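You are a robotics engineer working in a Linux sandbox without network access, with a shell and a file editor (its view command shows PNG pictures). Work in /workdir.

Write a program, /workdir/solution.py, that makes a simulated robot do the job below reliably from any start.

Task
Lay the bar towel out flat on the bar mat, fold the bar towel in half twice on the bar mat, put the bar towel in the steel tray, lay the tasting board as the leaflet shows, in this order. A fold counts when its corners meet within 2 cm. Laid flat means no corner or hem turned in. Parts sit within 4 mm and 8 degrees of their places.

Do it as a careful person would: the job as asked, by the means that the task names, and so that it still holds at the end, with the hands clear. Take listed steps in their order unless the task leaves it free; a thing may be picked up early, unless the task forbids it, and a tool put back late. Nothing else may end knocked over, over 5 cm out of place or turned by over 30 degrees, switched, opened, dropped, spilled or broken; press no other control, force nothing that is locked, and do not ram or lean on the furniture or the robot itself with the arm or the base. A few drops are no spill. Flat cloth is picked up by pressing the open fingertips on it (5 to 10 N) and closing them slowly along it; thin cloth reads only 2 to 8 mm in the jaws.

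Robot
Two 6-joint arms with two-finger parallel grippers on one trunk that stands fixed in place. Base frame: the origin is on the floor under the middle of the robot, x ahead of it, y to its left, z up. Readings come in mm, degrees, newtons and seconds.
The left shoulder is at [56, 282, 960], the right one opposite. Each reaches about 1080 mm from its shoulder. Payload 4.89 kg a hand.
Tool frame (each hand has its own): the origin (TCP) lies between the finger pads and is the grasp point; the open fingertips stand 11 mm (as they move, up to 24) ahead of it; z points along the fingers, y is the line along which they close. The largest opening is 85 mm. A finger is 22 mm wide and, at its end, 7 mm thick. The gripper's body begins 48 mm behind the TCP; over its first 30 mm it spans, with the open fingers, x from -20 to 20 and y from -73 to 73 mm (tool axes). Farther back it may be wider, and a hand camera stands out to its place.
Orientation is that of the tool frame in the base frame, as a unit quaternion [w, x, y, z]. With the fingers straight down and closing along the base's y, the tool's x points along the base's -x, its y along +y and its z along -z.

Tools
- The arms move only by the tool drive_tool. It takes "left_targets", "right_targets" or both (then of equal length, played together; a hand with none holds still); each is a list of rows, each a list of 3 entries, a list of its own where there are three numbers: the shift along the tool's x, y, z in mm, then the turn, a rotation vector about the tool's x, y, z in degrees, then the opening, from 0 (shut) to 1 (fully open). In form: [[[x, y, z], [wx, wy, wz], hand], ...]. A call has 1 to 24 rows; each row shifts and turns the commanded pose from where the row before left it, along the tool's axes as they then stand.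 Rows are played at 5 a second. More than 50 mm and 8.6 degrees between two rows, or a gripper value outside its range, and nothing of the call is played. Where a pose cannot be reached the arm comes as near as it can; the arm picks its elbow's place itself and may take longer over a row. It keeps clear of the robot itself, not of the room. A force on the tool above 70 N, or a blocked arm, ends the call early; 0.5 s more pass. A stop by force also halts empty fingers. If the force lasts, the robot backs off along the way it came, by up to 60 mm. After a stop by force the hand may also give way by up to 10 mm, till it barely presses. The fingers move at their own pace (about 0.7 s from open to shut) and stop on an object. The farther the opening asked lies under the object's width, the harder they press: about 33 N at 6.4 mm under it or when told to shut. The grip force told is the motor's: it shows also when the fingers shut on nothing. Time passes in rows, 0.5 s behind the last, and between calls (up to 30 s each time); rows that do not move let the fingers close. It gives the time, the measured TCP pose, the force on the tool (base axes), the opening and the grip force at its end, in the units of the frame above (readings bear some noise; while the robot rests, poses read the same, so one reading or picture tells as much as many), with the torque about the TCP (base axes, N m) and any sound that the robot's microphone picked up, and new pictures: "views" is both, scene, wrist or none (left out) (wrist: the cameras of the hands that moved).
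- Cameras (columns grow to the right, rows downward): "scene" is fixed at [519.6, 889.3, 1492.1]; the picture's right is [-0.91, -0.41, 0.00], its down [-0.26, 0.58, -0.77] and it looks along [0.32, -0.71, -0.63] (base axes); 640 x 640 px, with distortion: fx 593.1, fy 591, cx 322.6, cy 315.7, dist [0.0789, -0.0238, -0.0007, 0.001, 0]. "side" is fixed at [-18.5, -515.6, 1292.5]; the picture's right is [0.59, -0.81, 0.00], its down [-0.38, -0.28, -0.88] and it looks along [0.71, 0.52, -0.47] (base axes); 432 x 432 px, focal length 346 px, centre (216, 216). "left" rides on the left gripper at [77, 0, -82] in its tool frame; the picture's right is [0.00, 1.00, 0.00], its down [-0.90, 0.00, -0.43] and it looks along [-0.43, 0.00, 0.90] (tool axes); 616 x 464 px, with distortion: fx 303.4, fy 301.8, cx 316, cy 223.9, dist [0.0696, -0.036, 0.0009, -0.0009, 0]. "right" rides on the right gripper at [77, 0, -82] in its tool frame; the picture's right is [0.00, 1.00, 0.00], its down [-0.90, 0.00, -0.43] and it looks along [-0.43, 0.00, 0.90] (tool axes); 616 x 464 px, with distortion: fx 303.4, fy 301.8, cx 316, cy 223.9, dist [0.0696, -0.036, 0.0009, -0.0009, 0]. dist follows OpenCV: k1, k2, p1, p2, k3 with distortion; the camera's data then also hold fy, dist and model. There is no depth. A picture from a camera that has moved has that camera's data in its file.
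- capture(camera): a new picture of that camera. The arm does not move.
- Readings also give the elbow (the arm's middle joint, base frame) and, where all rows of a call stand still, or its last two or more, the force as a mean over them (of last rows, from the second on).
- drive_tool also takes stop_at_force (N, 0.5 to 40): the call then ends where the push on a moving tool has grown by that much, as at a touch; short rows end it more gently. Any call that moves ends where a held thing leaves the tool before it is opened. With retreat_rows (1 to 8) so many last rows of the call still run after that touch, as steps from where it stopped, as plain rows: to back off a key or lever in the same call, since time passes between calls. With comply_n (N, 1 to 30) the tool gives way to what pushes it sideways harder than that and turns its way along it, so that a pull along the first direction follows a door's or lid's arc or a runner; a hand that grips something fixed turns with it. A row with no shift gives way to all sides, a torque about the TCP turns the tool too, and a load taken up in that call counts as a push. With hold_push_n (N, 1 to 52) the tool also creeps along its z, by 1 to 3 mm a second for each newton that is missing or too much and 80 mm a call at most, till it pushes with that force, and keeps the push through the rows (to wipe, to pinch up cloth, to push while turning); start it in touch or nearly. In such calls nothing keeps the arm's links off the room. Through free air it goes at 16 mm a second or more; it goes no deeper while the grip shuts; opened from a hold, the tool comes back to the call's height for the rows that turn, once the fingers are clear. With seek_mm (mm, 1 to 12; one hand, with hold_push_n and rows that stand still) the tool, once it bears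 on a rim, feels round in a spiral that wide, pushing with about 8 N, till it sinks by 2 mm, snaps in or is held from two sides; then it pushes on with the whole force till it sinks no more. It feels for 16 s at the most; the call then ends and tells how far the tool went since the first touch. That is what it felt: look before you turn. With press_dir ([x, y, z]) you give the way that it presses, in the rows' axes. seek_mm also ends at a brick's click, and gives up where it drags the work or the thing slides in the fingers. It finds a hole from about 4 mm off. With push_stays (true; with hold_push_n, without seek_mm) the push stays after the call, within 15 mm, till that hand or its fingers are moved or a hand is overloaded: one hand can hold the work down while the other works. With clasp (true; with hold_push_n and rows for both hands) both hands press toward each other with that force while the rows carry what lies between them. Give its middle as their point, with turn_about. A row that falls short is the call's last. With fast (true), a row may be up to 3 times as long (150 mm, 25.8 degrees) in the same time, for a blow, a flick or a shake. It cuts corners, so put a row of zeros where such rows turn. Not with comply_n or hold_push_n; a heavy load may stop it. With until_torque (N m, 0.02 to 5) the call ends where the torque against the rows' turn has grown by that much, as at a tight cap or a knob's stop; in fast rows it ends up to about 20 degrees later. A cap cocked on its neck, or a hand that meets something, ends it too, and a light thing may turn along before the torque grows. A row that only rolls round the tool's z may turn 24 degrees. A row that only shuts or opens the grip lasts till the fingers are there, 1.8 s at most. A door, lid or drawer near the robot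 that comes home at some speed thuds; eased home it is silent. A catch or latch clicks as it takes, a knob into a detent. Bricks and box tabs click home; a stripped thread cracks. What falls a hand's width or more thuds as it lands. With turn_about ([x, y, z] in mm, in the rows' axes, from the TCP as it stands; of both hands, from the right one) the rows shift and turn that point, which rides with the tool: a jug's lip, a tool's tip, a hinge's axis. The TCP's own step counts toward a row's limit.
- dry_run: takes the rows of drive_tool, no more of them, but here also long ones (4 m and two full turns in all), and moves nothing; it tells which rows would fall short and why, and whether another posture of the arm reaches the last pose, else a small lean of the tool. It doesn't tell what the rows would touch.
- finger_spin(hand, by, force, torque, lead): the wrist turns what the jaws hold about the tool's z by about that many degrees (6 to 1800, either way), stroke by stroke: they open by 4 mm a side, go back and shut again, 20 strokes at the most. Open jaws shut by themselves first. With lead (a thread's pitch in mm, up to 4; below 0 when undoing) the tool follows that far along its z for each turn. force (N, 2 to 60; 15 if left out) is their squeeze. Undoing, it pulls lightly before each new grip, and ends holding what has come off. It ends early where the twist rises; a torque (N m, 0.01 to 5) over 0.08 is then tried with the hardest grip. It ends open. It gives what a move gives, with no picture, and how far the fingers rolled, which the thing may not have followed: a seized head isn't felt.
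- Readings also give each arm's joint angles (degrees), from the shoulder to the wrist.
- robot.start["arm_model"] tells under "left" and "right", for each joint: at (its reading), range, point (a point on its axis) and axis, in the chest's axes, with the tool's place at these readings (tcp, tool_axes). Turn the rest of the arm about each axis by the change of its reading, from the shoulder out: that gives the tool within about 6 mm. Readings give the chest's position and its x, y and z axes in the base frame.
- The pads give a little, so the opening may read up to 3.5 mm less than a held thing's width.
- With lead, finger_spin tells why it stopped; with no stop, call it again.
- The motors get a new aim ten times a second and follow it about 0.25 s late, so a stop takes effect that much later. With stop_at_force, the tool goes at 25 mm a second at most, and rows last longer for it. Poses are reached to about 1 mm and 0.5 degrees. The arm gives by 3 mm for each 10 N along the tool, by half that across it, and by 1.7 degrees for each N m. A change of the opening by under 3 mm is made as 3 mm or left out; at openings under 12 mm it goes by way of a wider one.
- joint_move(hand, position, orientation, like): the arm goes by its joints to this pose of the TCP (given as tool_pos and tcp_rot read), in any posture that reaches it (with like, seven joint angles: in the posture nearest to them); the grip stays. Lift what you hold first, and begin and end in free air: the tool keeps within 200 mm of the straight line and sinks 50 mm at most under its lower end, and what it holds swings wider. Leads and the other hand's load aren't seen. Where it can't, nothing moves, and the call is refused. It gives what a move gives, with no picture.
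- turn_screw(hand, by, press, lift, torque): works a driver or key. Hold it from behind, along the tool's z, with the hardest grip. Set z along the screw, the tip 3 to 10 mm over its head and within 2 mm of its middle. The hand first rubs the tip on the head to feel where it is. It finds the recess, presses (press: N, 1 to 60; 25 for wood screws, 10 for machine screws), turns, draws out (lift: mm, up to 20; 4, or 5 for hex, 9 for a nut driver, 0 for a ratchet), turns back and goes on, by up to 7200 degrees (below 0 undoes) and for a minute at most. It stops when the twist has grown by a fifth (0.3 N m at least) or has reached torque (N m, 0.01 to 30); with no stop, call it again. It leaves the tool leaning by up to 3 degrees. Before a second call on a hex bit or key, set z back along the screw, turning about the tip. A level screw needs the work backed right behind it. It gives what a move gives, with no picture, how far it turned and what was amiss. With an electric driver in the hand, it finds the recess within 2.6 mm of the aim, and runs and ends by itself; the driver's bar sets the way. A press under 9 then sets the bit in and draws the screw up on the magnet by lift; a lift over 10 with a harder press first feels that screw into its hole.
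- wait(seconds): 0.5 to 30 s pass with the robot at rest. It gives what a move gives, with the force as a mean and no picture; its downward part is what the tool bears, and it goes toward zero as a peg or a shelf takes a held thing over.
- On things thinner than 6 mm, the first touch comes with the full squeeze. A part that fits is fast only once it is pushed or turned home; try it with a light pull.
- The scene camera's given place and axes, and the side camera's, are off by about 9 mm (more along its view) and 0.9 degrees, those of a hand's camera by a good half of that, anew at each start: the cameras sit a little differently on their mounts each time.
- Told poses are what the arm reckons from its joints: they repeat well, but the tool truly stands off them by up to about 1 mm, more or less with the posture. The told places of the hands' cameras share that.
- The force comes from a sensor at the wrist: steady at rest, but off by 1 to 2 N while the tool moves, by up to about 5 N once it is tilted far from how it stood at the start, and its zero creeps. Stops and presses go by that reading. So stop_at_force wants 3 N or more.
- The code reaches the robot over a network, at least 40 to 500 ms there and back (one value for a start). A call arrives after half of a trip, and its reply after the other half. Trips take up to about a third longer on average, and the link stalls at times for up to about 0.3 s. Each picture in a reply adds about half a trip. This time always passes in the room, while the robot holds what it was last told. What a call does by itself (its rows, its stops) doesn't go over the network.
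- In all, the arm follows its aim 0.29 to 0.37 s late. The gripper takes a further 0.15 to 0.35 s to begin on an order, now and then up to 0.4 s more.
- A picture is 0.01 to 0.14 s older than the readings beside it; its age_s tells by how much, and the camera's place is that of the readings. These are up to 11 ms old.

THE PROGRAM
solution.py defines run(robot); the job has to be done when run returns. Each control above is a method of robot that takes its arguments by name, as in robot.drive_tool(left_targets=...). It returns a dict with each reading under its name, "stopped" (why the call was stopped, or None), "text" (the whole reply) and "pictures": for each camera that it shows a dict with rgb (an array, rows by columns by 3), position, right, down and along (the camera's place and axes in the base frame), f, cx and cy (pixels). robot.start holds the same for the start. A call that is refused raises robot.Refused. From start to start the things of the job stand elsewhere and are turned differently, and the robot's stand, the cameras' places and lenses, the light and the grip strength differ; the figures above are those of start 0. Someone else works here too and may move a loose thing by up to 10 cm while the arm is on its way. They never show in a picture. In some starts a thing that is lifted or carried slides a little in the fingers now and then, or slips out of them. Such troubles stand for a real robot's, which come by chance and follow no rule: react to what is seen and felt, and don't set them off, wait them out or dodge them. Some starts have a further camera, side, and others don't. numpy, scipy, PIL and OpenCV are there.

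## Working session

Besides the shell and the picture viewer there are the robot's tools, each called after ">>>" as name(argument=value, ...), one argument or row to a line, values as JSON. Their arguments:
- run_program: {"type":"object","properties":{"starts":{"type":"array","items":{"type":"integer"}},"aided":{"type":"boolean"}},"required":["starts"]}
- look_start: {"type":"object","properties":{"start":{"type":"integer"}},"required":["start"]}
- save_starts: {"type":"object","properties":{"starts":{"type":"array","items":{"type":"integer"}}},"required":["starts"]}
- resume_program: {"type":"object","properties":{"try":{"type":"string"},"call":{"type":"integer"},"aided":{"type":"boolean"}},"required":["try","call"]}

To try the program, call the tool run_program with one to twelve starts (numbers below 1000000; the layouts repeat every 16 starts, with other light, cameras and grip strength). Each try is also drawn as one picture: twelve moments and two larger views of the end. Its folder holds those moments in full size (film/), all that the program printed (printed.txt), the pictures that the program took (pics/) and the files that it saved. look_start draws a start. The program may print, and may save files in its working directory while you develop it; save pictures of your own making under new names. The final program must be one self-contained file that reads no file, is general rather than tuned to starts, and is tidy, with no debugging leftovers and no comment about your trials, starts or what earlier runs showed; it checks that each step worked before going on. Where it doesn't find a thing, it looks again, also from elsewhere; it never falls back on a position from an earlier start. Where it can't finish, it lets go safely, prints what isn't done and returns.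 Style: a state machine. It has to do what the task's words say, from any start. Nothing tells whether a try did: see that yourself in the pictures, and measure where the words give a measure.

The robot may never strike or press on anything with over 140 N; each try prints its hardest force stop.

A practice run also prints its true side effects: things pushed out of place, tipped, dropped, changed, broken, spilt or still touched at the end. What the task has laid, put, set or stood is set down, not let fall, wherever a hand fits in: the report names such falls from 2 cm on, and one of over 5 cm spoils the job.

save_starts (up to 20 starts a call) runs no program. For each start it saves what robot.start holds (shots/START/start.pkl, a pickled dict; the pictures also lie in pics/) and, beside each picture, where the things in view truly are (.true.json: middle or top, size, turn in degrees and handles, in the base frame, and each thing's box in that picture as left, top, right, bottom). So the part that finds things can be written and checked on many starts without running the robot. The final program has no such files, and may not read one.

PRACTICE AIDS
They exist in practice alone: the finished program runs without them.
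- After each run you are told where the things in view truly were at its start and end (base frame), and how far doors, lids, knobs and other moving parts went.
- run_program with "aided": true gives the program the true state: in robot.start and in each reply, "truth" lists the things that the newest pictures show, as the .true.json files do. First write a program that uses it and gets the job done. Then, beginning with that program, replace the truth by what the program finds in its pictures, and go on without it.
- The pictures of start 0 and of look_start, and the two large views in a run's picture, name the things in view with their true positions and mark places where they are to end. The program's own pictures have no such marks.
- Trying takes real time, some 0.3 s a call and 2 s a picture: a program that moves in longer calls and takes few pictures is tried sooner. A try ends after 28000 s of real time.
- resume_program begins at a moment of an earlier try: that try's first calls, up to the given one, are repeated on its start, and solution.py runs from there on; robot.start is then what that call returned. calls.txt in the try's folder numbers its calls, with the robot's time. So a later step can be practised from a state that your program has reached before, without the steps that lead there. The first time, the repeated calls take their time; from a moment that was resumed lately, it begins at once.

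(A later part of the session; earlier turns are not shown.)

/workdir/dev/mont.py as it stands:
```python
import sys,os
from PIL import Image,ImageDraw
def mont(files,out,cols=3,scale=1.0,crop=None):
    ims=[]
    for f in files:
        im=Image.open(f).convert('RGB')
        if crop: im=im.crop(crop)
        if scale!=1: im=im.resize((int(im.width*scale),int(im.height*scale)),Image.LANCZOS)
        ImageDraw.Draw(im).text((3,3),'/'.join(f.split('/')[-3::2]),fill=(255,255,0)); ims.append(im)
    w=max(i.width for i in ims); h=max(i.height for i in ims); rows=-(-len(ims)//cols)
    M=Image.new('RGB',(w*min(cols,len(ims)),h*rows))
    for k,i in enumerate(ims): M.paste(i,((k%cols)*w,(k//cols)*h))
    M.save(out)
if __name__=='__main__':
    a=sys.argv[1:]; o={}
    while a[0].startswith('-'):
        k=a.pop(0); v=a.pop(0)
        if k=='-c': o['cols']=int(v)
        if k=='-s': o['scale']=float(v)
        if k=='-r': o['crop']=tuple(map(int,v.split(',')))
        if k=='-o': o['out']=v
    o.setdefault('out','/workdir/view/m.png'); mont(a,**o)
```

```bash
cd /workdir; for s in 72 73 74 75 76 77; do echo "# $s"; grep -v "grip " runs/030_start$s/log.txt | cut -c1-150; done
```

```text
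# 72
mat [799.7  -9.2] -0.1 [368.6 429.8] 744.1
== 0  t26 #9 real47 (885 -362 741) (950 -431 759) (985 -422 744) (872 -274 741) open 0.2 top 805
== 1  t66 #21 real182 (799 90 752) (794 70 746) (819 -85 745) (762 -163 757) open 0.35 top 782
66s #21 flat? 0.4 [16.  8.  9. 33.] [ 82. 280.] -23.9 0.2 o 84.8 85.2
66s #21 edges 0.4 stalls 0 o 84.8 85.2
66s #21 pair [ 805. -159.] [832.  76.] 1 o 84.8 85.2
91s #29 taut 236.7 253.3 o 3.2 6.0
== 2  t106 #34 real389 (927 110 745) (837 81 751) (796 -131 745) (941 -191 752) open 0.54 top 773
106s #34 edges 0.4 0.3 0.2 stalls 0 o 85.2 85.2
106s #34 pair [ 953. -181.] [940.  80.] 1 o 85.2 85.2
137s #41 taut 261.5 278.2 o 4.4 5.2
== 3  t151 #46 real601 (886 132 757) (786 105 764) (735 -198 745) (884 -159 772) open 0.65 top 775
151s #46 flat? 0.5 [ 0. 40.  5. 15.] [195. 304.] -33.5 0.1 o 85.2 85.2
151s #46 edges 0.9 0.4 0.2 stalls 0 o 85.2 85.2
151s #46 pair [ 770. -178.] [905.  85.] -1 o 85.2 85.2
177s #52 taut 295.2 336.7 o 3.6 2.4
== 4  t191 #57 real780 (605 171 744) (717 78 745) (611 -197 745) (786 -58 745) open 0.45 top 780
191s #57 edges 0.6 0.4 stalls 1 o 84.8 85.2
191s #57 pair [754. -66.] [687.  56.] 1 o 84.8 85.2
208s #62 taut 138.7 147.6 o 2.4 2.4
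== 5  t223 #67 real902 (837 117 757) (718 79 750) (753 -133 745) (970 -117 745) open 0.61 top 789
223s #67 flat? 0.6 [31. 11.  0.  6.] [219. 238.] -23.1 0.1 o 84.8 85.2
223s #67 edges 0.9 0.4 0.0 stalls 2 o 84.8 85.2
223s #67 pair [ 764. -101.] [957. -97.] -1 o 84.8 85.2
251s #74 taut 193.1 197.0 o 2.4 3.2
== 6  t266 #79 real1088 (912 -189 749) (932 58 761) (637 76 747) (624 -143 745) open 0.82 top 771
266s #79 flat? 0.6 [ 7. 14.  7.  9.] [301. 229.] -11.1 0.1 o 84.8 85.2
== 7  t279 #83 real1113 (931 -192 745) (932 57 759) (637 76 747) (623 -143 745) open 0.86 top 770
279s #83 flat? 0.7 [ 9.  9. 28.  1.] [301. 254.] -30.2 0.1 o 85.2 85.2
279s #83 edges 1.8 1.1 1.0 0.7 stalls 0 o 85.2 85.2
279s #83 pair [ 905. -179.] [912.  50.] 1 o 85.2 85.2
309s #90 taut 229.9 229.5 o 2.8 2.4
== 8  t325 #95 real1287 (978 -150 750) (969 74 751) (665 103 745) (668 -143 745) open 0.9 top 768
325s #95 flat? 0.8 [13.  3.  9.  3.] [312. 253.] -9.1 0.1 o 85.2 85.2
325s #95 edges 1.3 1.2 0.5 0.4 stalls 0 o 85.2 85.2
325s #95 pair [697.  92.] [ 697. -126.] -1 o 85.2 85.2
358s #103 taut 218.3 223.8 o 2.4 2.8
== 9  t373 #108 real1474 (920 -181 745) (922 56 759) (629 92 745) (624 -156 745) open 0.91 top 769
373s #108 flat? 0.8 [15.  1. 12.  3.] [309. 255.] -19.3 0.0 o 85.2 85.2
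== 10  t386 #112 real1495 (941 -184 745) (927 56 755) (629 84 745) (620 -161 745) open 0.95 top 765
386s #112 edges 1.8 1.7 1.1 0.4 stalls 1 o 85.2 85.2
386s #112 pair [ 913. -171.] [910.  56.] 1 o 85.2 85.2
411s #119 taut 226.2 230.5 o 2.8 2.4
== 11  t426 #124 real1646 (978 -149 752) (979 77 759) (676 116 745) (669 -137 745) open 0.9 top 770
== 12  t439 #128 real1675 (958 -152 745) (953 84 756) (636 120 745) (626 -139 745) open 0.99 top 757
439s #128 flat? 0.9 [15.  1.  1.  3.] [335. 258.] -10.3 0.0 o 85.2 85.2
439s #128 edges 2.2 2.2 1.9 1.1 stalls 0 o 85.2 85.2
439s #128 pair [668. 107.] [ 657. -125.] -1 o 85.2 85.2
462s #134 taut 232.2 236.7 o 2.4 2.4
== 13  t477 #139 real1806 (935 -161 745) (920 79 756) (627 95 745) (633 -158 745) open 0.9 top 770
477s #139 flat? 0.9 [14.  1.  0.  3.] [295. 257.] -10.1 0.0 o 85.2 84.8
== 14  t490 #143 real1827 (952 -160 745) (923 79 755) (628 89 745) (633 -158 745) open 0.93 top 766
490s #143 flat? 0.8 [15.  1.  8.  1.] [309. 256.] -10.6 0.0 o 85.2 85.2
490s #143 edges 1.8 1.4 0.9 0.8 stalls 1 o 85.2 85.2
490s #143 pair [ 922. -148.] [906.  77.] 1 o 85.2 85.2
521s #150 taut 225.4 233.9 o 2.4 2.4
== 15  t538 #155 real1991 (970 -154 745) (972 73 758) (677 110 745) (672 -146 745) open 0.88 top 772
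== 16  t551 #159 real2015 (959 -157 745) (949 82 756) (632 111 745) (625 -148 745) open 0.99 top 759
TROUBLE time
# 73
mat [800.3  -9.8] -0.03 [370.4 431.9] 744.0
== 0  t24 #9 real47 (885 -362 741) (950 -431 759) (985 -422 744) (872 -274 741) open 0.2 top 805
== 1  t54 #20 real150 (850 17 747) (764 132 745) (826 -67 745) (765 -150 773) open 0.33 top 788
54s #20 flat? 0.3 [ 7. 23.  2. 54.] [102. 268.] -43.5 0.2 o 85.1 85.1
54s #20 edges 0.4 stalls 0 o 85.1 85.1
54s #20 pair [ 796. -148.] [765.  83.] -1 o 85.1 85.1
71s #25 taut 233.2 260.8 o 2.9 4.0
== 2  t85 #30 real296 (770 50 746) (669 147 772) (767 -125 745) (610 -151 741) open 0.4 top 784
85s #30 edges 0.4 stalls 0 o 85.1 85.1
85s #30 pair [ 632. -156.] [656. 104.] -1 o 85.1 85.1
111s #38 taut 261.5 334.3 o 8.8 3.2
== 3  t124 #43 real479 (770 32 745) (642 154 755) (769 -134 745) (620 -172 745) open 0.42 top 787
124s #43 edges 0.4 0.0 stalls 1 o 85.1 85.1
124s #43 pair [ 667. -151.] [636. 107.] -1 o 85.1 85.1
149s #49 taut 260.3 281.7 o 2.4 3.2
== 4  t162 #54 real654 (736 6 745) (658 133 754) (717 -169 745) (693 -149 755) open 0.32 top 780
162s #54 edges 0.4 stalls 2 o 85.1 85.1
162s #54 pair [ 678. -169.] [639.  58.] -1 o 85.1 85.1
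183s #59 taut 230.3 241.6 o 3.5 4.0
== 5  t197 #64 real835 (725 32 745) (673 153 760) (675 -155 745) (666 -129 762) open 0.26 top 784
== 6  t244 #77 real982 (793 -180 745) (813 -1 759) (827 79 745) (711 27 754) open 0.32 top 785
244s #77 flat? 0.3 [ 3. 42. 24. 91.] [173. 234.] -75.8 0.2 o 85.1 85.1
244s #77 edges 0.4 stalls 0 o 85.1 85.1
244s #77 pair [ 769. -159.] [822.  71.] 1 o 85.1 85.1
270s #83 taut 235.5 312.5 o 4.0 2.9
== 7  t284 #88 real1158 (929 -215 745) (919 14 745) (896 134 766) (789 47 754) open 0.39 top 776
284s #88 flat? 0.4 [  3.  24.   5. 110.] [177. 281.] -87.3 0.1 o 85.1 85.1
284s #88 edges 0.4 stalls 0 o 85.1 85.1
284s #88 pair [ 917. -175.] [901. 103.] 1 o 85.1 85.1
325s #96 taut 278.7 305.4 o 6.7 2.9
== 8  t338 #101 real1377 (897 -214 751) (870 12 745) (893 153 774) (794 54 754) open 0.32 top 776
338s #101 flat? 0.4 [13. 17.  1. 82.] [117. 297.] -58.4 0.1 o 85.1 85.1
338s #101 edges 0.4 0.2 stalls 1 o 85.1 85.1
338s #101 pair [ 893. -134.] [900. 108.] 1 o 85.1 85.1
354s #106 taut 241.9 255.9 o 4.8 4.0
== 9  t369 #111 real1504 (971 -228 750) (889 -36 746) (969 139 779) (866 36 755) open 0.31 top 780
== 10  t421 #125 real1722 (751 -211 747) (784 -72 745) (816 122 746) (697 2 745) open 0.44 top 773
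421s #125 flat? 0.3 [17. 16. 27. 66.] [165. 230.] -47.0 0.1 o 84.8 85.1
421s #125 edges 0.4 stalls 0 o 84.8 85.1
421s #125 pair [ 742. -178.] [812.  73.] 1 o 84.8 85.1
444s #130 taut 260.2 300.4 o 3.5 2.9
== 11  t458 #135 real1847 (894 -217 747) (796 15 746) (899 172 764) (773 26 754) open 0.36 top 772
458s #135 flat? 0.4 [ 1. 78. 58.  6.] [100. 383.] -49.7 0.1 o 85.1 85.1
458s #135 edges 0.5 0.4 stalls 1 o 85.1 85.1
458s #135 pair [795.  12.] [892.  96.] -1 o 85.1 85.1
483s #141 taut 128.1 139.8 o 4.0 2.4
== 12  t499 #146 real2000 (914 -77 753) (805 74 745) (628 96 745) (626 -92 745) open 0.5 top 779
499s #146 flat? 0.4 [ 6.  0. 14.  1.] [192. 184.] -33.6 0.1 o 84.8 84.8
499s #146 edges 0.4 0.0 0.0 stalls 0 o 84.8 84.8
499s #146 pair [886. -74.] [637.  61.] 1 o 84.8 84.8
518s #151 taut 283.3 332.7 o 4.5 2.9
== 13  t531 #156 real2113 (873 -193 751) (802 11 745) (921 177 745) (763 64 758) open 0.35 top 776
TROUBLE time
# 74
mat [799.1 -10.6] -0.09 [367.2 428.5] 743.2
== 0  t22 #8 real42 (885 -362 741) (950 -431 759) (985 -422 744) (872 -274 741) open 0.2 top 805
== 1  t55 #19 real151 (856 14 747) (777 136 746) (829 -59 745) (763 -156 747) open 0.34 top 790
55s #19 flat? 0.3 [42. 22. 62. 18.] [122. 245.] -56.8 0.2 o 84.7 85.1
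55s #19 edges 0.4 stalls 0 o 84.7 85.1
55s #19 pair [ 799. -158.] [781.  99.] -1 o 84.7 85.1
73s #24 taut 256.8 301.1 o 3.6 2.5
== 2  t87 #29 real286 (779 56 745) (572 110 745) (792 -81 749) (616 -181 745) open 0.48 top 783
87s #29 edges 1.0 0.4 0.0 stalls 0 o 84.7 85.1
87s #29 pair [764. -68.] [ 647. -173.] 1 o 84.7 85.1
117s #36 taut 157.2 159.9 o 2.5 2.5
   !! 40 left hand out of reach, approached as far as the arm can: row 3 (row 3: joint 3 at its end (1 is at the shoulder); short by 11.0 mm and 0.0 d
   !! 41 left hand out of reach, approached as far as the arm can: row 3 (row 3: joint 3 at its end (1 is at the shoulder); short by 30.0 mm and 0.0 d
== 3  t133 #42 real501 (722 -34 746) (664 22 745) (966 55 745) (943 -119 772) open 0.56 top 779
133s #42 edges 1.2 0.5 0.4 0.0 stalls 0 o 85.1 84.7
133s #42 pair [680.  -5.] [955.  23.] -1 o 85.1 84.7
154s #48 taut 277.1 277.6 o 2.5 2.5
== 4  t168 #53 real626 (844 -176 749) (617 -174 745) (634 126 745) (833 155 745) open 0.82 top 773
168s #53 flat? 0.7 [ 9. 21.  1.  0.] [224. 321.] -31.9 0.1 o 85.1 84.7
== 5  t181 #57 real659 (908 -176 750) (651 -188 745) (641 134 747) (890 158 745) open 0.99 top 755
181s #57 flat? 0.8 [ 1. 13.  3.  1.] [254. 334.] -10.5 0.0 o 85.1 85.1
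181s #57 edges 2.4 2.2 2.0 1.7 stalls 0 o 85.1 85.1
181s #57 pair [ 878. -166.] [860. 142.] 1 o 85.1 85.1
197s #62 taut 308.7 313.7 o 2.5 2.5
== 6  t211 #67 real763 (922 -191 745) (688 -194 745) (690 133 746) (911 134 745) open 0.85 top 775
211s #67 flat? 0.9 [2. 6. 4. 3.] [222. 334.] -4.0 0.1 o 85.1 85.1
== 7  t224 #71 real799 (884 -198 749) (627 -196 745) (630 139 745) (887 136 747) open 1.0 top 751
224s #71 flat? 1.0 [3. 1. 1. 2.] [256. 337.] -2.2 0.0 o 84.7 84.7
FLAT Box(middle=array([760., -31.]), angle=np.float64(-0.6562162658360308), size=array([256., 337.]), z=0.0)
   !! 77 right hand out of reach, approached as far as the arm can: row 17 (row 17: joint 6 at its end (1 is at the shoulder); short by 9.0 mm and 1.0
== 8 fold1 t261 #79 real923 (897 65 745) (655 62 745) (622 50 745) (877 68 749) open 0.53 top 760
Box(middle=array([762., -10.]), angle=np.float64(-2.7948529292561375), size=array([264., 168.]), z=0.0)
{'brush': 19, 'over': 0, 'phi': 40, 'D': 40}
== 9  t286 #86 real1028 (669 76 766) (655 62 745) (625 57 745) (644 75 747) open 0.27 top 767
== 10 fold2 t295 #88 real1046 (643 78 758) (655 62 745) (624 57 745) (643 75 746) open 0.27 top 766
Box(middle=array([696.,  -8.]), angle=np.float64(-2.5691271645544873), size=array([134., 168.]), z=0.0) SPREAD 31
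== 11 tray t331 #97 real1228 (682 -291 768) (675 -289 745) (663 -312 750) (676 -295 759) open 0.24 top 780
TRAY True SPREAD 28
# 75
mat [800.  -10.7] -0.08 [367.9 429.9] 743.5
== 0  t24 #8 real42 (885 -362 741) (950 -431 759) (985 -422 744) (872 -274 741) open 0.2 top 805
== 1  t64 #20 real168 (858 17 751) (767 113 746) (817 -25 746) (767 -150 762) open 0.36 top 789
64s #20 flat? 0.4 [ 5. 55.  0. 52.] [106. 296.] -39.1 0.1 o 85.2 85.2
64s #20 edges 0.4 0.1 stalls 0 o 85.2 85.2
64s #20 pair [ 806. -165.] [784.  66.] -1 o 85.2 85.2
104s #28 taut 232.0 274.1 o 3.6 2.4
== 2  t118 #33 real421 (784 64 745) (623 146 757) (746 -107 745) (591 -159 763) open 0.43 top 777
118s #33 edges 0.4 stalls 0 o 85.2 85.2
118s #33 pair [ 638. -143.] [638. 103.] -1 o 85.2 85.2
137s #38 taut 245.8 282.4 o 2.4 2.4
== 3  t151 #43 real570 (771 15 745) (609 131 758) (799 -99 745) (624 -174 745) open 0.47 top 777
151s #43 edges 0.4 0.0 stalls 1 o 85.2 85.2
151s #43 pair [ 653. -181.] [631.  76.] -1 o 85.2 85.2
174s #49 taut 258.6 306.4 o 1.6 2.4
== 4  t188 #54 real727 (745 13 745) (682 155 752) (751 -129 745) (669 -158 745) open 0.41 top 792
188s #54 edges 0.4 stalls 2 o 85.2 84.8
188s #54 pair [ 648. -178.] [662. 121.] -1 o 85.2 84.8
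217s #60 taut 299.7 329.7 o 2.4 2.9
== 5  t231 #65 real902 (741 26 745) (646 167 761) (761 -124 745) (664 -172 745) open 0.47 top 786
231s #65 edges 0.8 0.4 0.0 stalls 3 o 85.2 84.8
231s #65 pair [ 737. -106.] [ 620. -179.] 1 o 85.2 84.8
278s #73 taut 138.2 158.7 o 2.4 2.4
   !! 77 left hand out of reach, approached as far as the arm can: row 3 (row 3: joint 3 at its end (1 is at the shoulder); short by 30.0 mm and 0.0 d
   !! 78 left hand out of reach, approached as far as the arm can: row 3 (row 3: joint 3 at its end (1 is at the shoulder); short by 20.0 mm and 0.0 d
== 6  t295 #79 real1144 (677 -77 751) (664 48 745) (969 59 745) (953 -80 745) open 0.65 top 781
295s #79 edges 0.9 0.9 0.8 0.7 stalls 0 o 85.2 85.2
295s #79 pair [956.  29.] [678.  15.] -1 o 85.2 85.2
324s #86 taut 278.6 297.4 o 2.9 2.4
== 7  t338 #91 real1291 (843 -189 747) (622 -183 745) (616 136 755) (841 135 745) open 0.84 top 775
338s #91 flat? 0.8 [6. 9. 9. 3.] [221. 326.] -16.1 0.1 o 84.8 84.8
== 8  t351 #95 real1316 (893 -190 746) (636 -190 745) (634 129 763) (885 135 745) open 0.95 top 763
351s #95 flat? 0.8 [5. 8. 3. 1.] [250. 332.] -15.9 0.0 o 85.2 84.8
351s #95 edges 2.2 1.7 1.5 0.8 stalls 0 o 85.2 84.8
351s #95 pair [ 651. -165.] [ 881. -162.] -1 o 85.2 84.8
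379s #102 taut 230.1 236.4 o 2.4 2.4
== 9  t394 #107 real1434 (629 -155 746) (627 97 745) (931 99 757) (937 -155 745) open 0.91 top 768
394s #107 flat? 0.8 [4. 1. 3. 5.] [309. 256.] -13.7 0.0 o 85.2 84.8
== 10  t406 #111 real1459 (628 -145 747) (632 108 745) (965 101 753) (947 -150 745) open 0.96 top 758
406s #111 flat? 0.8 [1. 1. 1. 8.] [327. 255.] -9.6 0.0 o 84.8 85.2
406s #111 edges 2.4 2.2 1.5 0.8 stalls 1 o 84.8 85.2
406s #111 pair [645.  79.] [958.  70.] -1 o 84.8 85.2
435s #118 taut 312.6 323.4 o 2.4 2.4
== 11  t448 #123 real1601 (843 -203 747) (623 -202 745) (609 106 750) (837 133 745) open 0.84 top 776
== 12  t461 #127 real1629 (889 -202 746) (633 -190 745) (650 141 752) (904 135 745) open 1.0 top 752
461s #127 flat? 1.0 [0. 5. 3. 2.] [256. 338.] -4.6 0.0 o 84.8 85.2
FLAT Box(middle=array([769., -30.]), angle=np.float64(-2.3654868295987637), size=array([256., 338.]), z=0.0)
   !! 133 right hand out of reach, approached as far as the arm can: row 17 (row 17: joint 6 at its end (1 is at the shoulder); short by 9.0 mm and 1.
== 13 fold1 t495 #135 real1728 (892 70 745) (635 61 745) (641 59 757) (892 68 747) open 0.51 top 757
Box(middle=array([768., -18.]), angle=np.float64(1.142417873612743), size=array([259., 169.]), z=0.0)
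{'brush': 16, 'over': 0, 'phi': 55, 'D': 40}
== 14  t524 #145 real1844 (669 63 768) (635 61 745) (658 78 756) (658 58 760) open 0.27 top 770
== 15 fold2 t534 #147 real1859 (653 65 757) (635 61 745) (657 78 756) (651 59 755) open 0.27 top 768
Box(middle=array([704., -11.]), angle=np.float64(-0.04414694201210523), size=array([131., 172.]), z=0.0) SPREAD 28
== 16 tray t564 #156 real1993 (680 -297 769) (670 -308 745) (685 -293 768) (677 -310 770) open 0.25 top 776
TRAY True SPREAD 21
# 76
mat [798.4  -9.8] -0.25 [366.3 427.6] 743.3
== 0  t22 #8 real42 (885 -362 741) (950 -431 759) (985 -422 744) (872 -274 741) open 0.2 top 805
== 1  t57 #19 real150 (855 17 747) (773 111 745) (823 -64 745) (760 -159 749) open 0.33 top 781
57s #19 flat? 0.4 [15. 43. 11. 75.] [135. 245.] -53.7 0.1 o 85.3 85.3
57s #19 edges 0.4 0.0 stalls 0 o 85.3 85.3
57s #19 pair [ 794. -157.] [772.  84.] -1 o 85.3 85.3
74s #24 taut 242.6 281.9 o 3.6 3.2
== 2  t88 #29 real307 (789 44 745) (636 139 753) (785 -74 746) (620 -166 745) open 0.48 top 784
88s #29 edges 1.0 0.4 0.0 stalls 0 o 85.0 85.3
88s #29 pair [756. -59.] [ 637. -168.] 1 o 85.0 85.3
114s #35 taut 161.6 166.3 o 2.5 2.9
   !! 39 left hand out of reach, approached as far as the arm can: row 4 (row 4: joint 3 at its end (1 is at the shoulder); short by 30.0 mm and 0.0 d
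   !! 40 left hand out of reach, approached as far as the arm can: row 3 (row 3: joint 3 at its end (1 is at the shoulder); short by 40.0 mm and 0.0 d
== 3  t131 #41 real495 (674 -99 752) (671 47 755) (967 61 745) (961 -133 745) open 0.62 top 774
131s #41 edges 0.9 0.4 0.0 stalls 0 o 85.3 85.3
131s #41 pair [682.  12.] [958.  32.] -1 o 85.3 85.3
152s #47 taut 276.8 282.3 o 2.2 2.9
== 4  t166 #52 real625 (804 -217 750) (622 -178 745) (652 117 745) (841 110 753) open 0.81 top 774
== 5  t180 #56 real654 (843 -221 749) (620 -178 745) (649 111 745) (855 107 751) open 0.88 top 772
180s #56 edges 2.2 1.0 0.8 0.4 stalls 0 o 85.3 85.0
180s #56 pair [ 813. -207.] [823.  99.] 1 o 85.3 85.0
201s #61 taut 305.7 314.9 o 2.5 2.5
== 6  t216 #66 real776 (918 -185 750) (691 -179 750) (691 142 745) (919 126 749) open 0.86 top 773
216s #66 flat? 0.8 [ 6.  4. 14.  2.] [227. 332.] -10.8 0.0 o 85.3 85.3
== 7  t229 #70 real813 (885 -190 750) (631 -182 749) (627 145 745) (881 137 756) open 0.98 top 756
229s #70 flat? 0.9 [9. 1. 9. 1.] [252. 336.] -7.8 0.0 o 85.3 85.3
229s #70 edges 2.2 2.1 2.1 2.0 stalls 0 o 85.3 85.3
229s #70 pair [659. 134.] [ 661. -171.] -1 o 85.3 85.3
245s #75 taut 305.1 307.4 o 2.5 2.5
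== 8  t259 #80 real918 (842 -200 746) (625 -188 745) (595 121 743) (838 129 754) open 0.87 top 770
== 9  t272 #84 real950 (903 -202 745) (649 -204 750) (632 120 745) (879 129 752) open 0.99 top 755
272s #84 flat? 0.9 [ 6.  5. 13.  3.] [252. 336.] -10.6 0.0 o 85.3 85.3
272s #84 edges 2.4 1.7 1.6 1.3 stalls 1 o 85.3 85.3
272s #84 pair [ 871. -192.] [851. 116.] 1 o 85.3 85.3
287s #89 taut 308.5 316.4 o 2.5 2.5
== 10  t301 #94 real1048 (912 -193 745) (691 -187 750) (691 143 745) (917 132 748) open 0.86 top 774
301s #94 flat? 0.9 [3. 5. 9. 3.] [227. 334.] -6.3 0.0 o 85.3 85.3
== 11  t314 #98 real1082 (883 -193 749) (627 -190 750) (626 145 745) (880 138 755) open 1.0 top 755
314s #98 flat? 1.0 [6. 0. 4. 1.] [256. 337.] -4.5 0.0 o 85.0 85.3
FLAT Box(middle=array([755., -25.]), angle=np.float64(-0.13967514417629992), size=array([256., 337.]), z=0.0)
   !! 105 right hand out of reach, approached as far as the arm can: row 6 (row 6: joint 6 at its end (1 is at the shoulder); short by 10.0 mm and 1.0
== 12 fold1 t348 #106 real1201 (895 65 745) (639 66 745) (636 66 749) (889 60 756) open 0.52 top 756
Box(middle=array([765., -17.]), angle=np.float64(-0.5258878807414646), size=array([258., 168.]), z=0.0)
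{'brush': 16, 'over': 0, 'phi': 55, 'D': 40}
== 13  t378 #116 real1314 (819 -33 745) (639 66 745) (639 67 750) (640 57 751) open 0.31 top 776
== 14 fold2 t388 #118 real1338 (731 -42 763) (638 67 745) (636 66 748) (566 25 729) open 0.32 top 780
Box(middle=array([658., -32.]), angle=np.float64(10.464353113326666), size=array([159., 163.]), z=0.0) SPREAD 178
== 15 tray t410 #123 real1420 (729 -41 763) (639 66 745) (636 66 749) (569 31 730) open 0.3 top 778
TRAY False SPREAD 175
# 77
mat [800.1  -9.9] -0.0 [368.1 428.9] 743.7
== 0  t24 #9 real46 (885 -362 741) (950 -431 759) (985 -422 744) (872 -274 741) open 0.2 top 805
== 1  t62 #21 real182 (770 61 749) (799 84 748) (822 -106 745) (758 -165 746) open 0.32 top 785
62s #21 flat? 0.3 [ 5. 50.  2. 72.] [131. 272.] -53.3 0.2 o 85.1 85.1
62s #21 edges 0.4 stalls 0 o 85.1 85.1
62s #21 pair [ 801. -159.] [825.  73.] 1 o 85.1 85.1
83s #26 taut 233.4 242.8 o 6.3 3.0
== 2  t98 #31 real363 (918 71 745) (922 95 751) (809 -148 745) (931 -167 753) open 0.39 top 784
98s #31 edges 0.4 stalls 0 o 85.1 85.1
== 3  t133 #42 real482 (784 149 762) (799 7 746) (756 -199 755) (809 -117 745) open 0.35 top 788
133s #42 flat? 0.2 [ 3.  6. 27. 43.] [155. 131.] -30.8 0.2 o 85.1 84.7
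133s #42 edges 0.4 stalls 0 o 85.1 84.7
133s #42 pair [ 800. -154.] [796. 116.] -1 o 85.1 84.7
154s #47 taut 269.9 330.1 o 2.2 3.7
== 4  t167 #52 real622 (651 167 760) (788 -1 745) (606 -234 757) (775 -101 745) open 0.46 top 775
167s #52 edges 0.4 stalls 0 o 85.1 85.1
167s #52 pair [ 644. -165.] [656. 108.] -1 o 85.1 85.1
186s #57 taut 273.6 301.1 o 3.0 3.0
== 5  t199 #62 real764 (625 163 759) (797 -2 745) (600 -243 741) (774 -102 745) open 0.52 top 769
199s #62 edges 1.1 0.4 0.4 0.1 stalls 0 o 85.1 85.1
199s #62 pair [769. -14.] [640. 111.] 1 o 85.1 85.1
239s #70 taut 180.4 181.2 o 2.2 2.2
   !! 74 left hand out of reach, approached as far as the arm can: row 4 (row 4: joint 3 at its end (1 is at the shoulder); short by 20.0 mm and 0.0 d
   !! 75 left hand out of reach, approached as far as the arm can: row 3 (row 3: joint 3 at its end (1 is at the shoulder); short by 40.0 mm and 0.0 d
== 6  t255 #76 real1016 (974 111 758) (972 -128 745) (663 -122 757) (733 94 754) open 0.7 top 776
255s #76 edges 1.2 0.4 0.4 stalls 0 o 85.1 85.1
255s #76 pair [679. -94.] [ 962. -103.] -1 o 85.1 85.1
276s #82 taut 283.8 293.8 o 2.2 2.2
== 7  t290 #87 real1136 (835 -194 750) (639 -176 745) (601 123 741) (838 116 754) open 0.81 top 770
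290s #87 edges 1.1 1.1 0.7 0.5 stalls 0 o 85.1 85.1
290s #87 pair [830.  93.] [617.  96.] -1 o 85.1 85.1
320s #93 taut 213.5 231.9 o 2.2 2.2
== 8  t335 #98 real1289 (937 97 745) (935 -157 745) (635 -158 745) (631 89 747) open 0.89 top 770
335s #98 flat? 0.8 [3. 5. 3. 2.] [289. 254.] -8.2 0.0 o 84.7 85.1
== 9  t347 #102 real1313 (952 92 745) (965 -160 745) (630 -165 745) (634 80 750) open 0.95 top 764
347s #102 flat? 0.8 [6. 8. 1. 0.] [319. 257.] -7.5 0.0 o 85.1 85.1
347s #102 edges 2.1 1.9 1.6 1.2 stalls 0 o 85.1 85.1
347s #102 pair [ 956. -131.] [ 643. -136.] -1 o 85.1 85.1
366s #108 taut 312.6 322.4 o 2.2 2.2
== 10  t379 #113 real1409 (844 -197 745) (626 -188 745) (602 134 741) (841 133 751) open 0.87 top 770
== 11  t392 #117 real1436 (910 -197 745) (655 -206 745) (630 122 745) (880 134 751) open 0.98 top 752
392s #117 flat? 0.9 [4. 0. 8. 3.] [253. 334.] -6.4 0.0 o 85.1 84.7
392s #117 edges 2.3 2.3 2.1 2.0 stalls 1 o 85.1 84.7
392s #117 pair [ 881. -186.] [856. 121.] 1 o 85.1 84.7
420s #123 taut 308.1 312.7 o 2.2 2.2
== 12  t434 #128 real1575 (918 -194 745) (690 -192 745) (687 140 745) (935 129 751) open 0.88 top 775
434s #128 flat? 0.9 [1. 1. 5. 7.] [227. 334.] -9.5 0.0 o 85.1 85.1
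== 13  t446 #132 real1610 (883 -194 745) (632 -196 745) (628 141 745) (884 139 751) open 1.0 top 754
446s #132 flat? 1.0 [4. 0. 2. 7.] [258. 338.] -5.1 0.0 o 85.1 85.1
446s #132 edges 2.3 2.1 2.0 2.0 stalls 2 o 85.1 85.1
446s #132 pair [ 645. -167.] [ 875. -159.] -1 o 85.1 85.1
472s #138 taut 230.6 231.1 o 2.2 2.2
== 14  t486 #143 real1758 (627 -157 745) (643 96 745) (939 81 745) (915 -174 751) open 0.89 top 772
486s #143 flat? 0.8 [0. 4. 3. 4.] [300. 253.] -7.0 0.0 o 85.1 85.1
== 15  t498 #147 real1782 (623 -158 745) (641 93 745) (954 77 745) (943 -180 751) open 0.95 top 767
498s #147 flat? 0.9 [3. 3. 6. 0.] [317. 258.] -6.3 0.0 o 85.1 84.7
498s #147 edges 1.9 1.7 1.4 1.3 stalls 3 o 85.1 84.7
498s #147 pair [928.  65.] [ 919. -168.] 1 o 85.1 84.7
515s #152 taut 234.0 231.2 o 1.9 2.2
== 16  t530 #157 real1872 (666 -157 745) (664 99 745) (966 102 745) (975 -149 748) open 0.91 top 766
530s #157 flat? 0.9 [0. 2. 3. 4.] [308. 255.] -4.7 0.1 o 85.1 85.1
== 17  t541 #161 real1894 (629 -159 745) (627 100 745) (961 102 745) (964 -148 751) open 1.0 top 751
541s #161 flat? 1.0 [4. 1. 1. 6.] [338. 258.] -4.7 0.0 o 85.1 85.1
FLAT Box(middle=array([798., -27.]), angle=np.float64(0.6987516797896263), size=array([338., 258.]), z=0.0)
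   !! 166 right hand out of reach, approached as far as the arm can: row 23 (row 23: joint 6 at its end (1 is at the shoulder); short by 9.0 mm and 1.
== 18 fold1 t577 #168 real2009 (896 73 745) (637 66 746) (633 61 746) (884 69 753) open 0.51 top 754
Box(middle=array([768., -13.]), angle=np.float64(1.9179268845593924), size=array([262., 167.]), z=0.0)
{'brush': 16, 'over': 0, 'phi': 55, 'D': 40}
== 19  t600 #175 real2105 (667 64 766) (637 65 748) (636 62 749) (640 59 750) open 0.26 top 767
TROUBLE time
```

```bash
cd /workdir; for s in 78 79 80 81 82 83; do echo "# $s"; grep -v "grip \|edges\|taut\|!!" runs/030_start$s/log.txt | cut -c1-130 | sed 's/ o 8.*//'; done
```

```text
# 78
mat [800.4  -9.7] 0.25 [368.2 429.5] 743.3
== 0  t23 #8 real42 (885 -362 741) (950 -431 759) (985 -422 744) (872 -274 741) open 0.2 top 805
== 1  t64 #20 real176 (849 11 751) (770 112 748) (779 -25 756) (759 -157 762) open 0.35 top 790
64s #20 flat? 0.3 [ 1. 32.  2. 56.] [125. 250.] -39.3 0.2
64s #20 pair [ 804. -165.] [783.  72.] -1
== 2  t103 #31 real345 (781 37 745) (623 130 749) (794 -122 745) (598 -169 744) open 0.5 top 782
103s #31 pair [ 772. -104.] [ 649. -172.] 1
== 3  t143 #42 real526 (686 -108 745) (667 19 745) (969 48 745) (936 -155 748) open 0.57 top 772
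143s #42 pair [684.  -9.] [958.  18.] -1
== 4  t178 #53 real648 (847 -184 746) (619 -184 745) (617 136 745) (842 147 745) open 0.87 top 764
178s #53 flat? 0.8 [ 6. 11.  1.  1.] [227. 330.] -14.0 0.1
== 5  t191 #57 real678 (914 -185 745) (657 -188 745) (653 143 745) (909 151 745) open 1.0 top 753
191s #57 flat? 1.0 [2. 7. 2. 0.] [257. 337.] -4.7 0.0
191s #57 pair [881. 138.] [ 886. -173.] 1
== 6  t225 #67 real792 (916 -192 745) (689 -197 745) (687 135 745) (912 131 745) open 0.86 top 774
225s #67 flat? 1.0 [6. 4. 4. 1.] [231. 335.] -3.8 0.0
== 7  t238 #71 real824 (890 -193 748) (633 -200 745) (625 138 745) (881 138 747) open 1.0 top 752
238s #71 flat? 1.0 [5. 0. 2. 2.] [258. 338.] -3.3 0.0
FLAT Box(middle=array([760., -29.]), angle=np.float64(1.3597715627357165), size=array([258., 338.]), z=0.0)
FAIL fold1
# 79
mat [799.2  -8.6] -0.03 [367.4 428.8] 743.7
== 0  t22 #8 real40 (885 -362 741) (950 -431 759) (985 -422 744) (872 -274 741) open 0.2 top 805
== 1  t54 #19 real148 (838 46 765) (755 96 745) (799 -101 746) (759 -153 755) open 0.35 top 792
54s #19 flat? 0.4 [45. 25. 14. 44.] [125. 267.] -37.0 0.2
54s #19 pair [ 802. -158.] [766.  70.] -1
== 2  t86 #29 real285 (806 6 745) (663 118 745) (796 -109 745) (601 -184 741) open 0.47 top 777
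86s #29 pair [779. -10.] [641.  90.] 1
== 3  t118 #40 real416 (978 -127 745) (967 57 745) (693 -25 745) (665 -113 745) open 0.66 top 772
118s #40 pair [679. -82.] [ 966. -102.] -1
== 4  t150 #51 real530 (625 -181 745) (839 -190 750) (831 136 759) (620 125 745) open 0.85 top 768
150s #51 flat? 0.7 [11. 11. 10.  8.] [227. 325.] -9.1 0.1
150s #51 pair [ 811. -178.] [812. 126.] 1
== 5  t188 #62 real676 (692 -195 753) (914 -183 745) (910 124 757) (690 132 746) open 0.85 top 774
188s #62 flat? 0.9 [8. 7. 6. 8.] [230. 335.] -7.3 0.0
188s #62 pair [ 718. -184.] [721. 120.] -1
== 6  t217 #72 real780 (613 -195 751) (842 -191 748) (832 135 759) (612 128 744) open 0.87 top 766
217s #72 pair [ 814. -181.] [815. 126.] 1
== 7  t250 #82 real898 (688 -199 749) (911 -190 745) (909 123 757) (691 136 747) open 0.86 top 774
250s #82 flat? 1.0 [5. 6. 2. 3.] [230. 335.] -3.8 0.0
250s #82 pair [ 718. -185.] [720. 124.] -1
== 8  t278 #92 real1000 (610 -193 748) (842 -192 750) (831 137 758) (618 134 745) open 0.86 top 773
278s #92 pair [ 813. -181.] [812. 128.] 1
== 9  t314 #103 real1124 (690 -197 751) (912 -195 745) (921 131 753) (689 137 747) open 0.86 top 773
314s #103 flat? 0.9 [0. 4. 5. 3.] [225. 337.] -4.9 0.1
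314s #103 pair [ 719. -185.] [719. 125.] -1
== 10  t344 #113 real1234 (616 -194 748) (843 -195 749) (836 138 759) (620 136 745) open 0.86 top 772
344s #113 flat? 0.9 [5. 3. 0. 3.] [216. 336.] -3.1 0.1
== 11  t376 #124 real1311 (720 -33 754) (786 -164 745) (796 66 756) (749 98 745) open 0.41 top 787
376s #124 flat? 0.3 [ 2. 20.  0. 34.] [154. 186.] -24.4 0.1
376s #124 pair [690.   0.] [ 765. -156.] -1
398s #130 LOST lay o 2.0 0.0
== 12  t409 #134 real1432 (768 24 745) (829 -78 745) (859 -21 745) (842 86 745) open 0.24 top 823
409s #134 flat? 0.4 [12.  3.  1. 18.] [115. 157.] -25.5 0.1
409s #134 pair [845. -88.] [854.  62.] -1
422s #137 MISS o 0.0 3.7
== 13  t429 #139 real1498 (768 28 745) (828 -78 745) (859 -21 745) (838 89 745) open 0.23 top 820
429s #139 flat? 0.5 [ 1.  3.  0. 16.] [103. 154.] -12.0 0.1
429s #139 pair [853. -78.] [845.  64.] -1
== 14  t484 #153 real1761 (748 -33 745) (646 -169 772) (770 -14 761) (616 149 768) open 0.5 top 777
== 15  t516 #164 real1849 (741 2 745) (748 -69 746) (845 -75 745) (821 -85 783) open 0.28 top 794
516s #164 flat? 0.5 [18.  7. 23.  1.] [118. 198.] -38.0 0.2
516s #164 pair [ 846. -136.] [694. -65.] 1
== 16  t554 #174 real2051 (897 120 745) (885 97 747) (812 -175 756) (991 -121 745) open 0.5 top 780
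TROUBLE time
# 80
mat [801.   -9.9] 0.2 [368.2 429.8] 743.7
== 0  t20 #8 real38 (885 -362 741) (950 -431 759) (985 -422 744) (872 -274 741) open 0.2 top 805
== 1  t52 #19 real144 (770 13 747) (831 60 748) (757 -81 756) (760 -150 747) open 0.31 top 804
52s #19 flat? 0.5 [ 4. 15.  9. 59.] [120. 251.] -48.0 0.3
52s #19 pair [877.  49.] [ 796. -160.] 1
== 2  t93 #32 real316 (787 69 749) (834 142 747) (734 -152 745) (876 -174 751) open 0.51 top 777
93s #32 flat? 0.5 [16. 34.  7.  1.] [135. 316.] -27.8 0.2
93s #32 pair [ 768. -152.] [825. -14.] -1
== 3  t125 #43 real449 (693 61 745) (782 69 745) (626 -112 745) (807 -92 774) open 0.4 top 783
125s #43 flat? 0.3 [0. 8. 1. 5.] [149. 167.] -31.0 0.1
125s #43 pair [757. 114.] [665. -99.] -1
137s #46 MISS o 2.9 0.0
== 4  t144 #48 real502 (693 61 745) (778 87 745) (616 -106 745) (804 -95 774) open 0.4 top 780
144s #48 flat? 0.4 [ 6. 50.  1.  2.] [136. 251.] -35.0 0.1
144s #48 pair [747. 131.] [653. -95.] -1
== 5  t177 #59 real649 (727 33 745) (685 80 755) (600 -170 752) (781 -77 766) open 0.33 top 786
177s #59 pair [ 645. -140.] [667.  86.] -1
== 6  t214 #72 real828 (713 96 745) (652 111 747) (679 -189 746) (694 -139 767) open 0.33 top 784
== 7  t244 #83 real923 (784 93 748) (768 74 748) (731 -138 745) (774 -103 749) open 0.32 top 795
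244s #83 flat? 0.5 [16. 22. 39. 12.] [113. 249.] -27.5 0.2
244s #83 pair [ 791. -162.] [806.  55.] -1
== 8  t283 #94 real1072 (608 156 745) (806 58 746) (715 -224 745) (604 -156 747) open 0.73 top 766
283s #94 pair [778.  56.] [ 699. -212.] 1
== 9  t329 #107 real1240 (686 135 745) (925 122 745) (908 -180 745) (690 -194 745) open 0.91 top 763
329s #107 flat? 0.8 [8. 0. 7. 3.] [239. 328.] -5.9 0.0
== 10  t341 #111 real1266 (628 138 745) (881 134 749) (889 -190 745) (634 -199 745) open 0.98 top 755
341s #111 flat? 1.0 [5. 2. 2. 6.] [255. 336.] -4.7 0.0
341s #111 pair [660. 126.] [ 666. -187.] -1
== 11  t382 #123 real1399 (622 135 745) (840 135 747) (844 -195 745) (624 -192 746) open 0.82 top 776
382s #123 flat? 0.7 [5. 0. 1. 3.] [201. 334.] -6.3 0.0
== 12  t394 #127 real1423 (618 103 745) (858 129 745) (909 -198 745) (658 -214 745) open 0.93 top 763
394s #127 flat? 0.7 [4. 1. 8. 5.] [240. 329.] -8.8 0.0
394s #127 pair [650.  94.] [ 687. -200.] -1
== 13  t428 #139 real1523 (622 134 745) (843 134 746) (846 -202 745) (619 -193 745) open 0.85 top 775
428s #139 flat? 0.8 [3. 1. 1. 0.] [205. 335.] -8.2 0.0
== 14  t440 #143 real1552 (614 96 745) (852 127 745) (911 -203 745) (659 -220 745) open 0.95 top 759
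440s #143 pair [646.  87.] [ 690. -206.] -1
== 15  t470 #153 real1655 (622 135 745) (843 134 747) (846 -201 745) (622 -192 745) open 0.84 top 774
470s #153 flat? 0.8 [3. 1. 0. 1.] [204. 335.] -6.0 0.0
== 16  t482 #157 real1683 (615 100 745) (854 128 745) (908 -203 745) (656 -213 745) open 0.94 top 760
482s #157 flat? 0.8 [ 4.  2. 14.  4.] [246. 327.] -11.3 0.1
482s #157 pair [829. 110.] [ 880. -195.] 1
== 17  t519 #168 real1790 (692 144 745) (910 133 745) (911 -191 745) (692 -188 747) open 0.86 top 774
519s #168 flat? 0.9 [7. 2. 6. 1.] [226. 334.] -5.2 0.0
== 18  t531 #172 real1818 (633 145 745) (889 137 748) (884 -196 745) (629 -192 745) open 1.0 top 754
531s #172 flat? 1.0 [4. 1. 3. 3.] [258. 337.] -2.4 0.0
FLAT Box(middle=array([762., -27.]), angle=np.float64(-0.8563569800095674), size=array([258., 337.]), z=0.0)
FAIL fold1
# 81
mat [800.2 -11.5] 0.24 [368.2 429.4] 743.5
== 0  t26 #8 real45 (885 -362 741) (950 -431 759) (985 -422 744) (872 -274 741) open 0.2 top 805
== 1  t61 #19 real155 (830 18 751) (743 91 745) (765 -80 745) (762 -159 757) open 0.34 top 792
61s #19 flat? 0.5 [31. 31. 32. 18.] [103. 282.] -29.4 0.1
61s #19 pair [ 798. -171.] [755.  62.] 1
== 2  t97 #29 real297 (834 35 767) (877 164 756) (738 -107 745) (886 -148 782) open 0.44 top 782
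97s #29 flat? 0.3 [116.   5.   1.   3.] [194. 292.] -88.6 0.2
97s #29 pair [ 895. -156.] [879. 132.] 1
== 3  t139 #40 real474 (766 12 756) (893 140 759) (750 -128 745) (909 -160 783) open 0.46 top 783
139s #40 flat? 0.4 [16. 76. 31.  4.] [141. 302.] -54.0 0.2
139s #40 pair [ 896. -179.] [900.  93.] 1
== 4  t180 #51 real655 (725 64 753) (906 175 761) (779 -119 745) (927 -179 745) open 0.52 top 771
180s #51 flat? 0.4 [  3.   3.  28. 120.] [195. 322.] -90.4 0.1
180s #51 pair [753.  44.] [908. 127.] -1
== 5  t221 #61 real813 (614 -136 745) (621 71 745) (894 -30 749) (936 -95 746) open 0.63 top 779
221s #61 pair [922. -67.] [ 637. -114.] 1
== 6  t267 #73 real978 (897 -201 760) (677 -181 746) (706 150 745) (911 104 745) open 0.87 top 768
267s #73 flat? 0.7 [29.  4.  5.  0.] [235. 330.] -21.8 0.0
== 7  t280 #77 real1012 (880 -198 756) (629 -180 745) (655 157 745) (907 124 749) open 1.0 top 758
280s #77 flat? 0.9 [19.  0.  2.  2.] [257. 337.] -13.1 0.0
280s #77 pair [685. 140.] [ 662. -172.] -1
== 8  t312 #87 real1120 (838 -200 756) (625 -196 745) (608 132 742) (843 132 745) open 0.87 top 772
== 9  t326 #91 real1158 (907 -202 751) (653 -197 745) (652 136 745) (909 136 745) open 1.0 top 751
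326s #91 flat? 1.0 [2. 3. 6. 2.] [258. 338.] -3.8 0.0
FLAT Box(middle=array([780., -33.]), angle=np.float64(-0.010458788595607038), size=array([258., 338.]), z=0.0)
FAIL fold1
# 82
mat [800.5  -8.9] -0.15 [366.4 427. ] 743.7
== 0  t21 #8 real40 (885 -362 741) (950 -431 759) (985 -422 744) (872 -274 741) open 0.2 top 805
== 1  t53 #19 real145 (779 20 745) (833 63 746) (751 -65 748) (758 -154 745) open 0.38 top 800
53s #19 flat? 0.4 [ 5. 14.  5. 64.] [119. 286.] -51.6 0.2
53s #19 pair [ 791. -182.] [877.  69.] 1
== 2  t84 #29 real269 (781 92 745) (835 159 752) (758 -159 745) (855 -172 749) open 0.51 top 773
84s #29 flat? 0.5 [46. 14.  4.  2.] [156. 330.] -40.9 0.1
84s #29 pair [ 791. -150.] [821.  63.] -1
== 3  t118 #40 real407 (586 152 741) (795 68 745) (622 -206 746) (780 -74 753) open 0.53 top 772
118s #40 pair [772.  48.] [635. 133.] 1
== 4  t171 #54 real629 (947 100 754) (967 -119 745) (662 -115 745) (704 133 746) open 0.79 top 773
== 5  t183 #58 real658 (948 97 754) (962 -133 745) (627 -112 745) (670 141 746) open 0.91 top 773
183s #58 flat? 0.5 [29. 14.  1.  6.] [327. 248.] -43.6 0.1
183s #58 pair [643. -82.] [ 954. -103.] -1
== 6  t222 #70 real782 (839 -197 753) (626 -181 745) (627 135 745) (844 131 748) open 0.84 top 772
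222s #70 flat? 0.8 [ 4.  5. 13.  5.] [217. 329.] -11.9 0.1
222s #70 pair [ 815. -184.] [820. 121.] 1
== 7  t252 #80 real880 (917 -188 751) (690 -188 745) (694 137 754) (919 126 745) open 0.86 top 773
252s #80 flat? 1.0 [6. 5. 9. 1.] [228. 334.] -7.2 0.0
== 8  t264 #84 real910 (882 -195 754) (628 -193 745) (631 143 748) (885 134 752) open 0.99 top 755
264s #84 flat? 1.0 [5. 1. 3. 4.] [254. 337.] -3.5 0.0
FLAT Box(middle=array([762., -28.]), angle=np.float64(-0.8542454322756962), size=array([254., 337.]), z=0.0)
== 9 fold1 t298 #92 real1016 (892 66 745) (636 65 748) (634 66 751) (885 69 752) open 0.5 top 755
Box(middle=array([766., -13.]), angle=np.float64(0.6864796848974208), size=array([258., 168.]), z=0.0)
{'brush': 13, 'over': 0, 'phi': 55, 'D': 40}
== 10  t322 #99 real1118 (658 64 767) (636 65 747) (640 69 750) (639 65 750) open 0.26 top 767
== 11 fold2 t331 #101 real1139 (651 65 764) (636 65 747) (640 69 750) (639 64 750) open 0.26 top 764
Box(middle=array([704., -14.]), angle=np.float64(-0.040309069583969404), size=array([128., 168.]), z=0.0) SPREAD 15
== 12 tray t369 #112 real1337 (690 -294 778) (687 -298 745) (674 -290 750) (676 -291 753) open 0.25 top 778
TRAY True SPREAD 16
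# 83
mat [799.1 -11.4] -0.14 [366.2 426.9] 744.1
== 0  t23 #9 real44 (885 -362 741) (950 -431 759) (985 -422 744) (872 -274 741) open 0.2 top 805
== 1  t54 #20 real147 (781 74 767) (801 79 746) (829 -90 745) (759 -159 752) open 0.32 top 787
54s #20 flat? 0.4 [26. 47. 49. 23.] [130. 254.] -54.2 0.2
54s #20 pair [ 804. -154.] [822.  64.] 1
== 2  t100 #32 real392 (931 103 759) (793 92 763) (803 -117 745) (946 -192 761) open 0.64 top 775
== 3  t134 #43 real495 (803 -100 745) (766 -147 749) (693 52 745) (773 116 750) open 0.55 top 782
134s #43 flat? 0.3 [ 9. 20. 36. 48.] [202. 232.] -34.1 0.2
134s #43 pair [ 794. -179.] [774.  84.] 1
== 4  t169 #54 real625 (764 -85 745) (937 -147 768) (729 44 751) (917 181 751) open 0.51 top 772
169s #54 flat? 0.4 [ 0. 56. 63.  2.] [144. 336.] -44.7 0.1
169s #54 pair [756.  27.] [907. 130.] -1
== 5  t226 #67 real877 (886 -8 745) (932 -89 745) (621 -133 748) (627 95 745) open 0.63 top 783
226s #67 flat? 0.6 [8. 3. 3. 8.] [281. 174.] -7.5 0.0
226s #67 pair [916. -62.] [ 646. -107.] 1
== 6  t267 #79 real1020 (691 125 746) (893 103 745) (909 -209 745) (695 -205 745) open 0.85 top 772
267s #79 flat? 0.5 [13. 10.  9.  2.] [229. 316.] -11.6 0.1
== 7  t279 #83 real1051 (627 127 748) (882 118 745) (888 -205 749) (633 -209 746) open 1.0 top 755
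279s #83 flat? 0.9 [11.  0.  1.  6.] [256. 334.] -7.5 0.0
279s #83 pair [659. 111.] [ 662. -196.] -1
302s #87 MISS o 2.4 0.0
== 8  t308 #89 real1144 (637 126 745) (866 126 745) (881 -202 747) (632 -206 746) open 0.95 top 761
308s #89 flat? 0.8 [ 9. 12.  4.  6.] [246. 334.] -11.8 0.0
308s #89 pair [ 846. -190.] [835. 117.] 1
== 9  t339 #99 real1253 (687 140 747) (907 133 745) (917 -190 749) (687 -194 746) open 0.87 top 773
339s #99 flat? 0.9 [10.  1.  4.  1.] [225. 335.] -9.9 0.0
== 10  t351 #103 real1277 (627 144 746) (883 140 745) (891 -190 747) (633 -194 747) open 1.0 top 751
351s #103 flat? 1.0 [8. 1. 2. 1.] [257. 336.] -5.6 0.0
351s #103 pair [ 859. -181.] [854. 127.] 1
== 11  t380 #113 real1366 (687 141 746) (906 134 745) (912 -194 748) (686 -196 746) open 0.85 top 772
380s #113 flat? 0.9 [5. 2. 2. 2.] [219. 335.] -3.5 0.1
== 12  t392 #117 real1393 (627 142 746) (883 135 745) (884 -197 747) (625 -196 747) open 1.0 top 750
392s #117 flat? 1.0 [6. 0. 2. 2.] [257. 336.] -4.4 0.0
392s #117 pair [658. 125.] [ 655. -184.] -1
== 13  t422 #127 real1491 (621 135 745) (840 133 745) (842 -200 747) (620 -194 745) open 0.85 top 776
422s #127 flat? 0.9 [6. 3. 3. 1.] [210. 334.] -4.3 0.0
== 14  t434 #131 real1518 (651 169 746) (906 136 745) (853 -197 748) (616 -162 746) open 0.99 top 759
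434s #131 flat? 0.8 [ 0.  5. 14.  2.] [253. 336.] -13.3 0.0
434s #131 pair [661. 136.] [891. 107.] 1
== 15  t478 #143 real1663 (980 88 745) (969 -153 745) (662 -147 746) (676 110 745) open 0.91 top 770
478s #143 flat? 0.9 [9. 5. 2. 1.] [309. 254.] -16.7 0.1
== 16  t490 #147 real1691 (975 86 748) (963 -159 745) (626 -144 746) (642 115 746) open 1.0 top 755
490s #147 flat? 0.9 [8. 1. 1. 4.] [337. 257.] -12.7 0.0
490s #147 pair [ 657. -133.] [671.  98.] -1
== 17  t524 #157 real1806 (935 94 749) (938 -157 745) (620 -154 747) (630 93 745) open 0.92 top 771
524s #157 flat? 0.8 [4. 3. 1. 4.] [298. 255.] -8.8 0.0
== 18  t536 #161 real1827 (967 96 749) (941 -157 745) (634 -145 745) (632 103 747) open 0.94 top 763
536s #161 flat? 0.8 [ 1.  3.  4. 10.] [319. 253.] -10.8 0.0
== 19  t569 #172 real1908 (787 -195 748) (771 -14 757) (662 41 745) (780 6 745) open 0.34 top 794
569s #172 flat? 0.3 [27. 16. 32. 36.] [105. 292.] -41.6 0.1
569s #172 pair [ 745. -135.] [740.  96.] -1
== 20  t623 #185 real2124 (642 -229 757) (760 -97 746) (726 148 745) (746 59 751) open 0.5 top 768
TROUBLE time
```

```bash
cd /workdir; python3 dev/mont.py -c 4 -s 0.75 runs/030_start72/top{01,02,03,05,06,07,08,09,10,12,14,16}.png
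```

```text
(no output)
```

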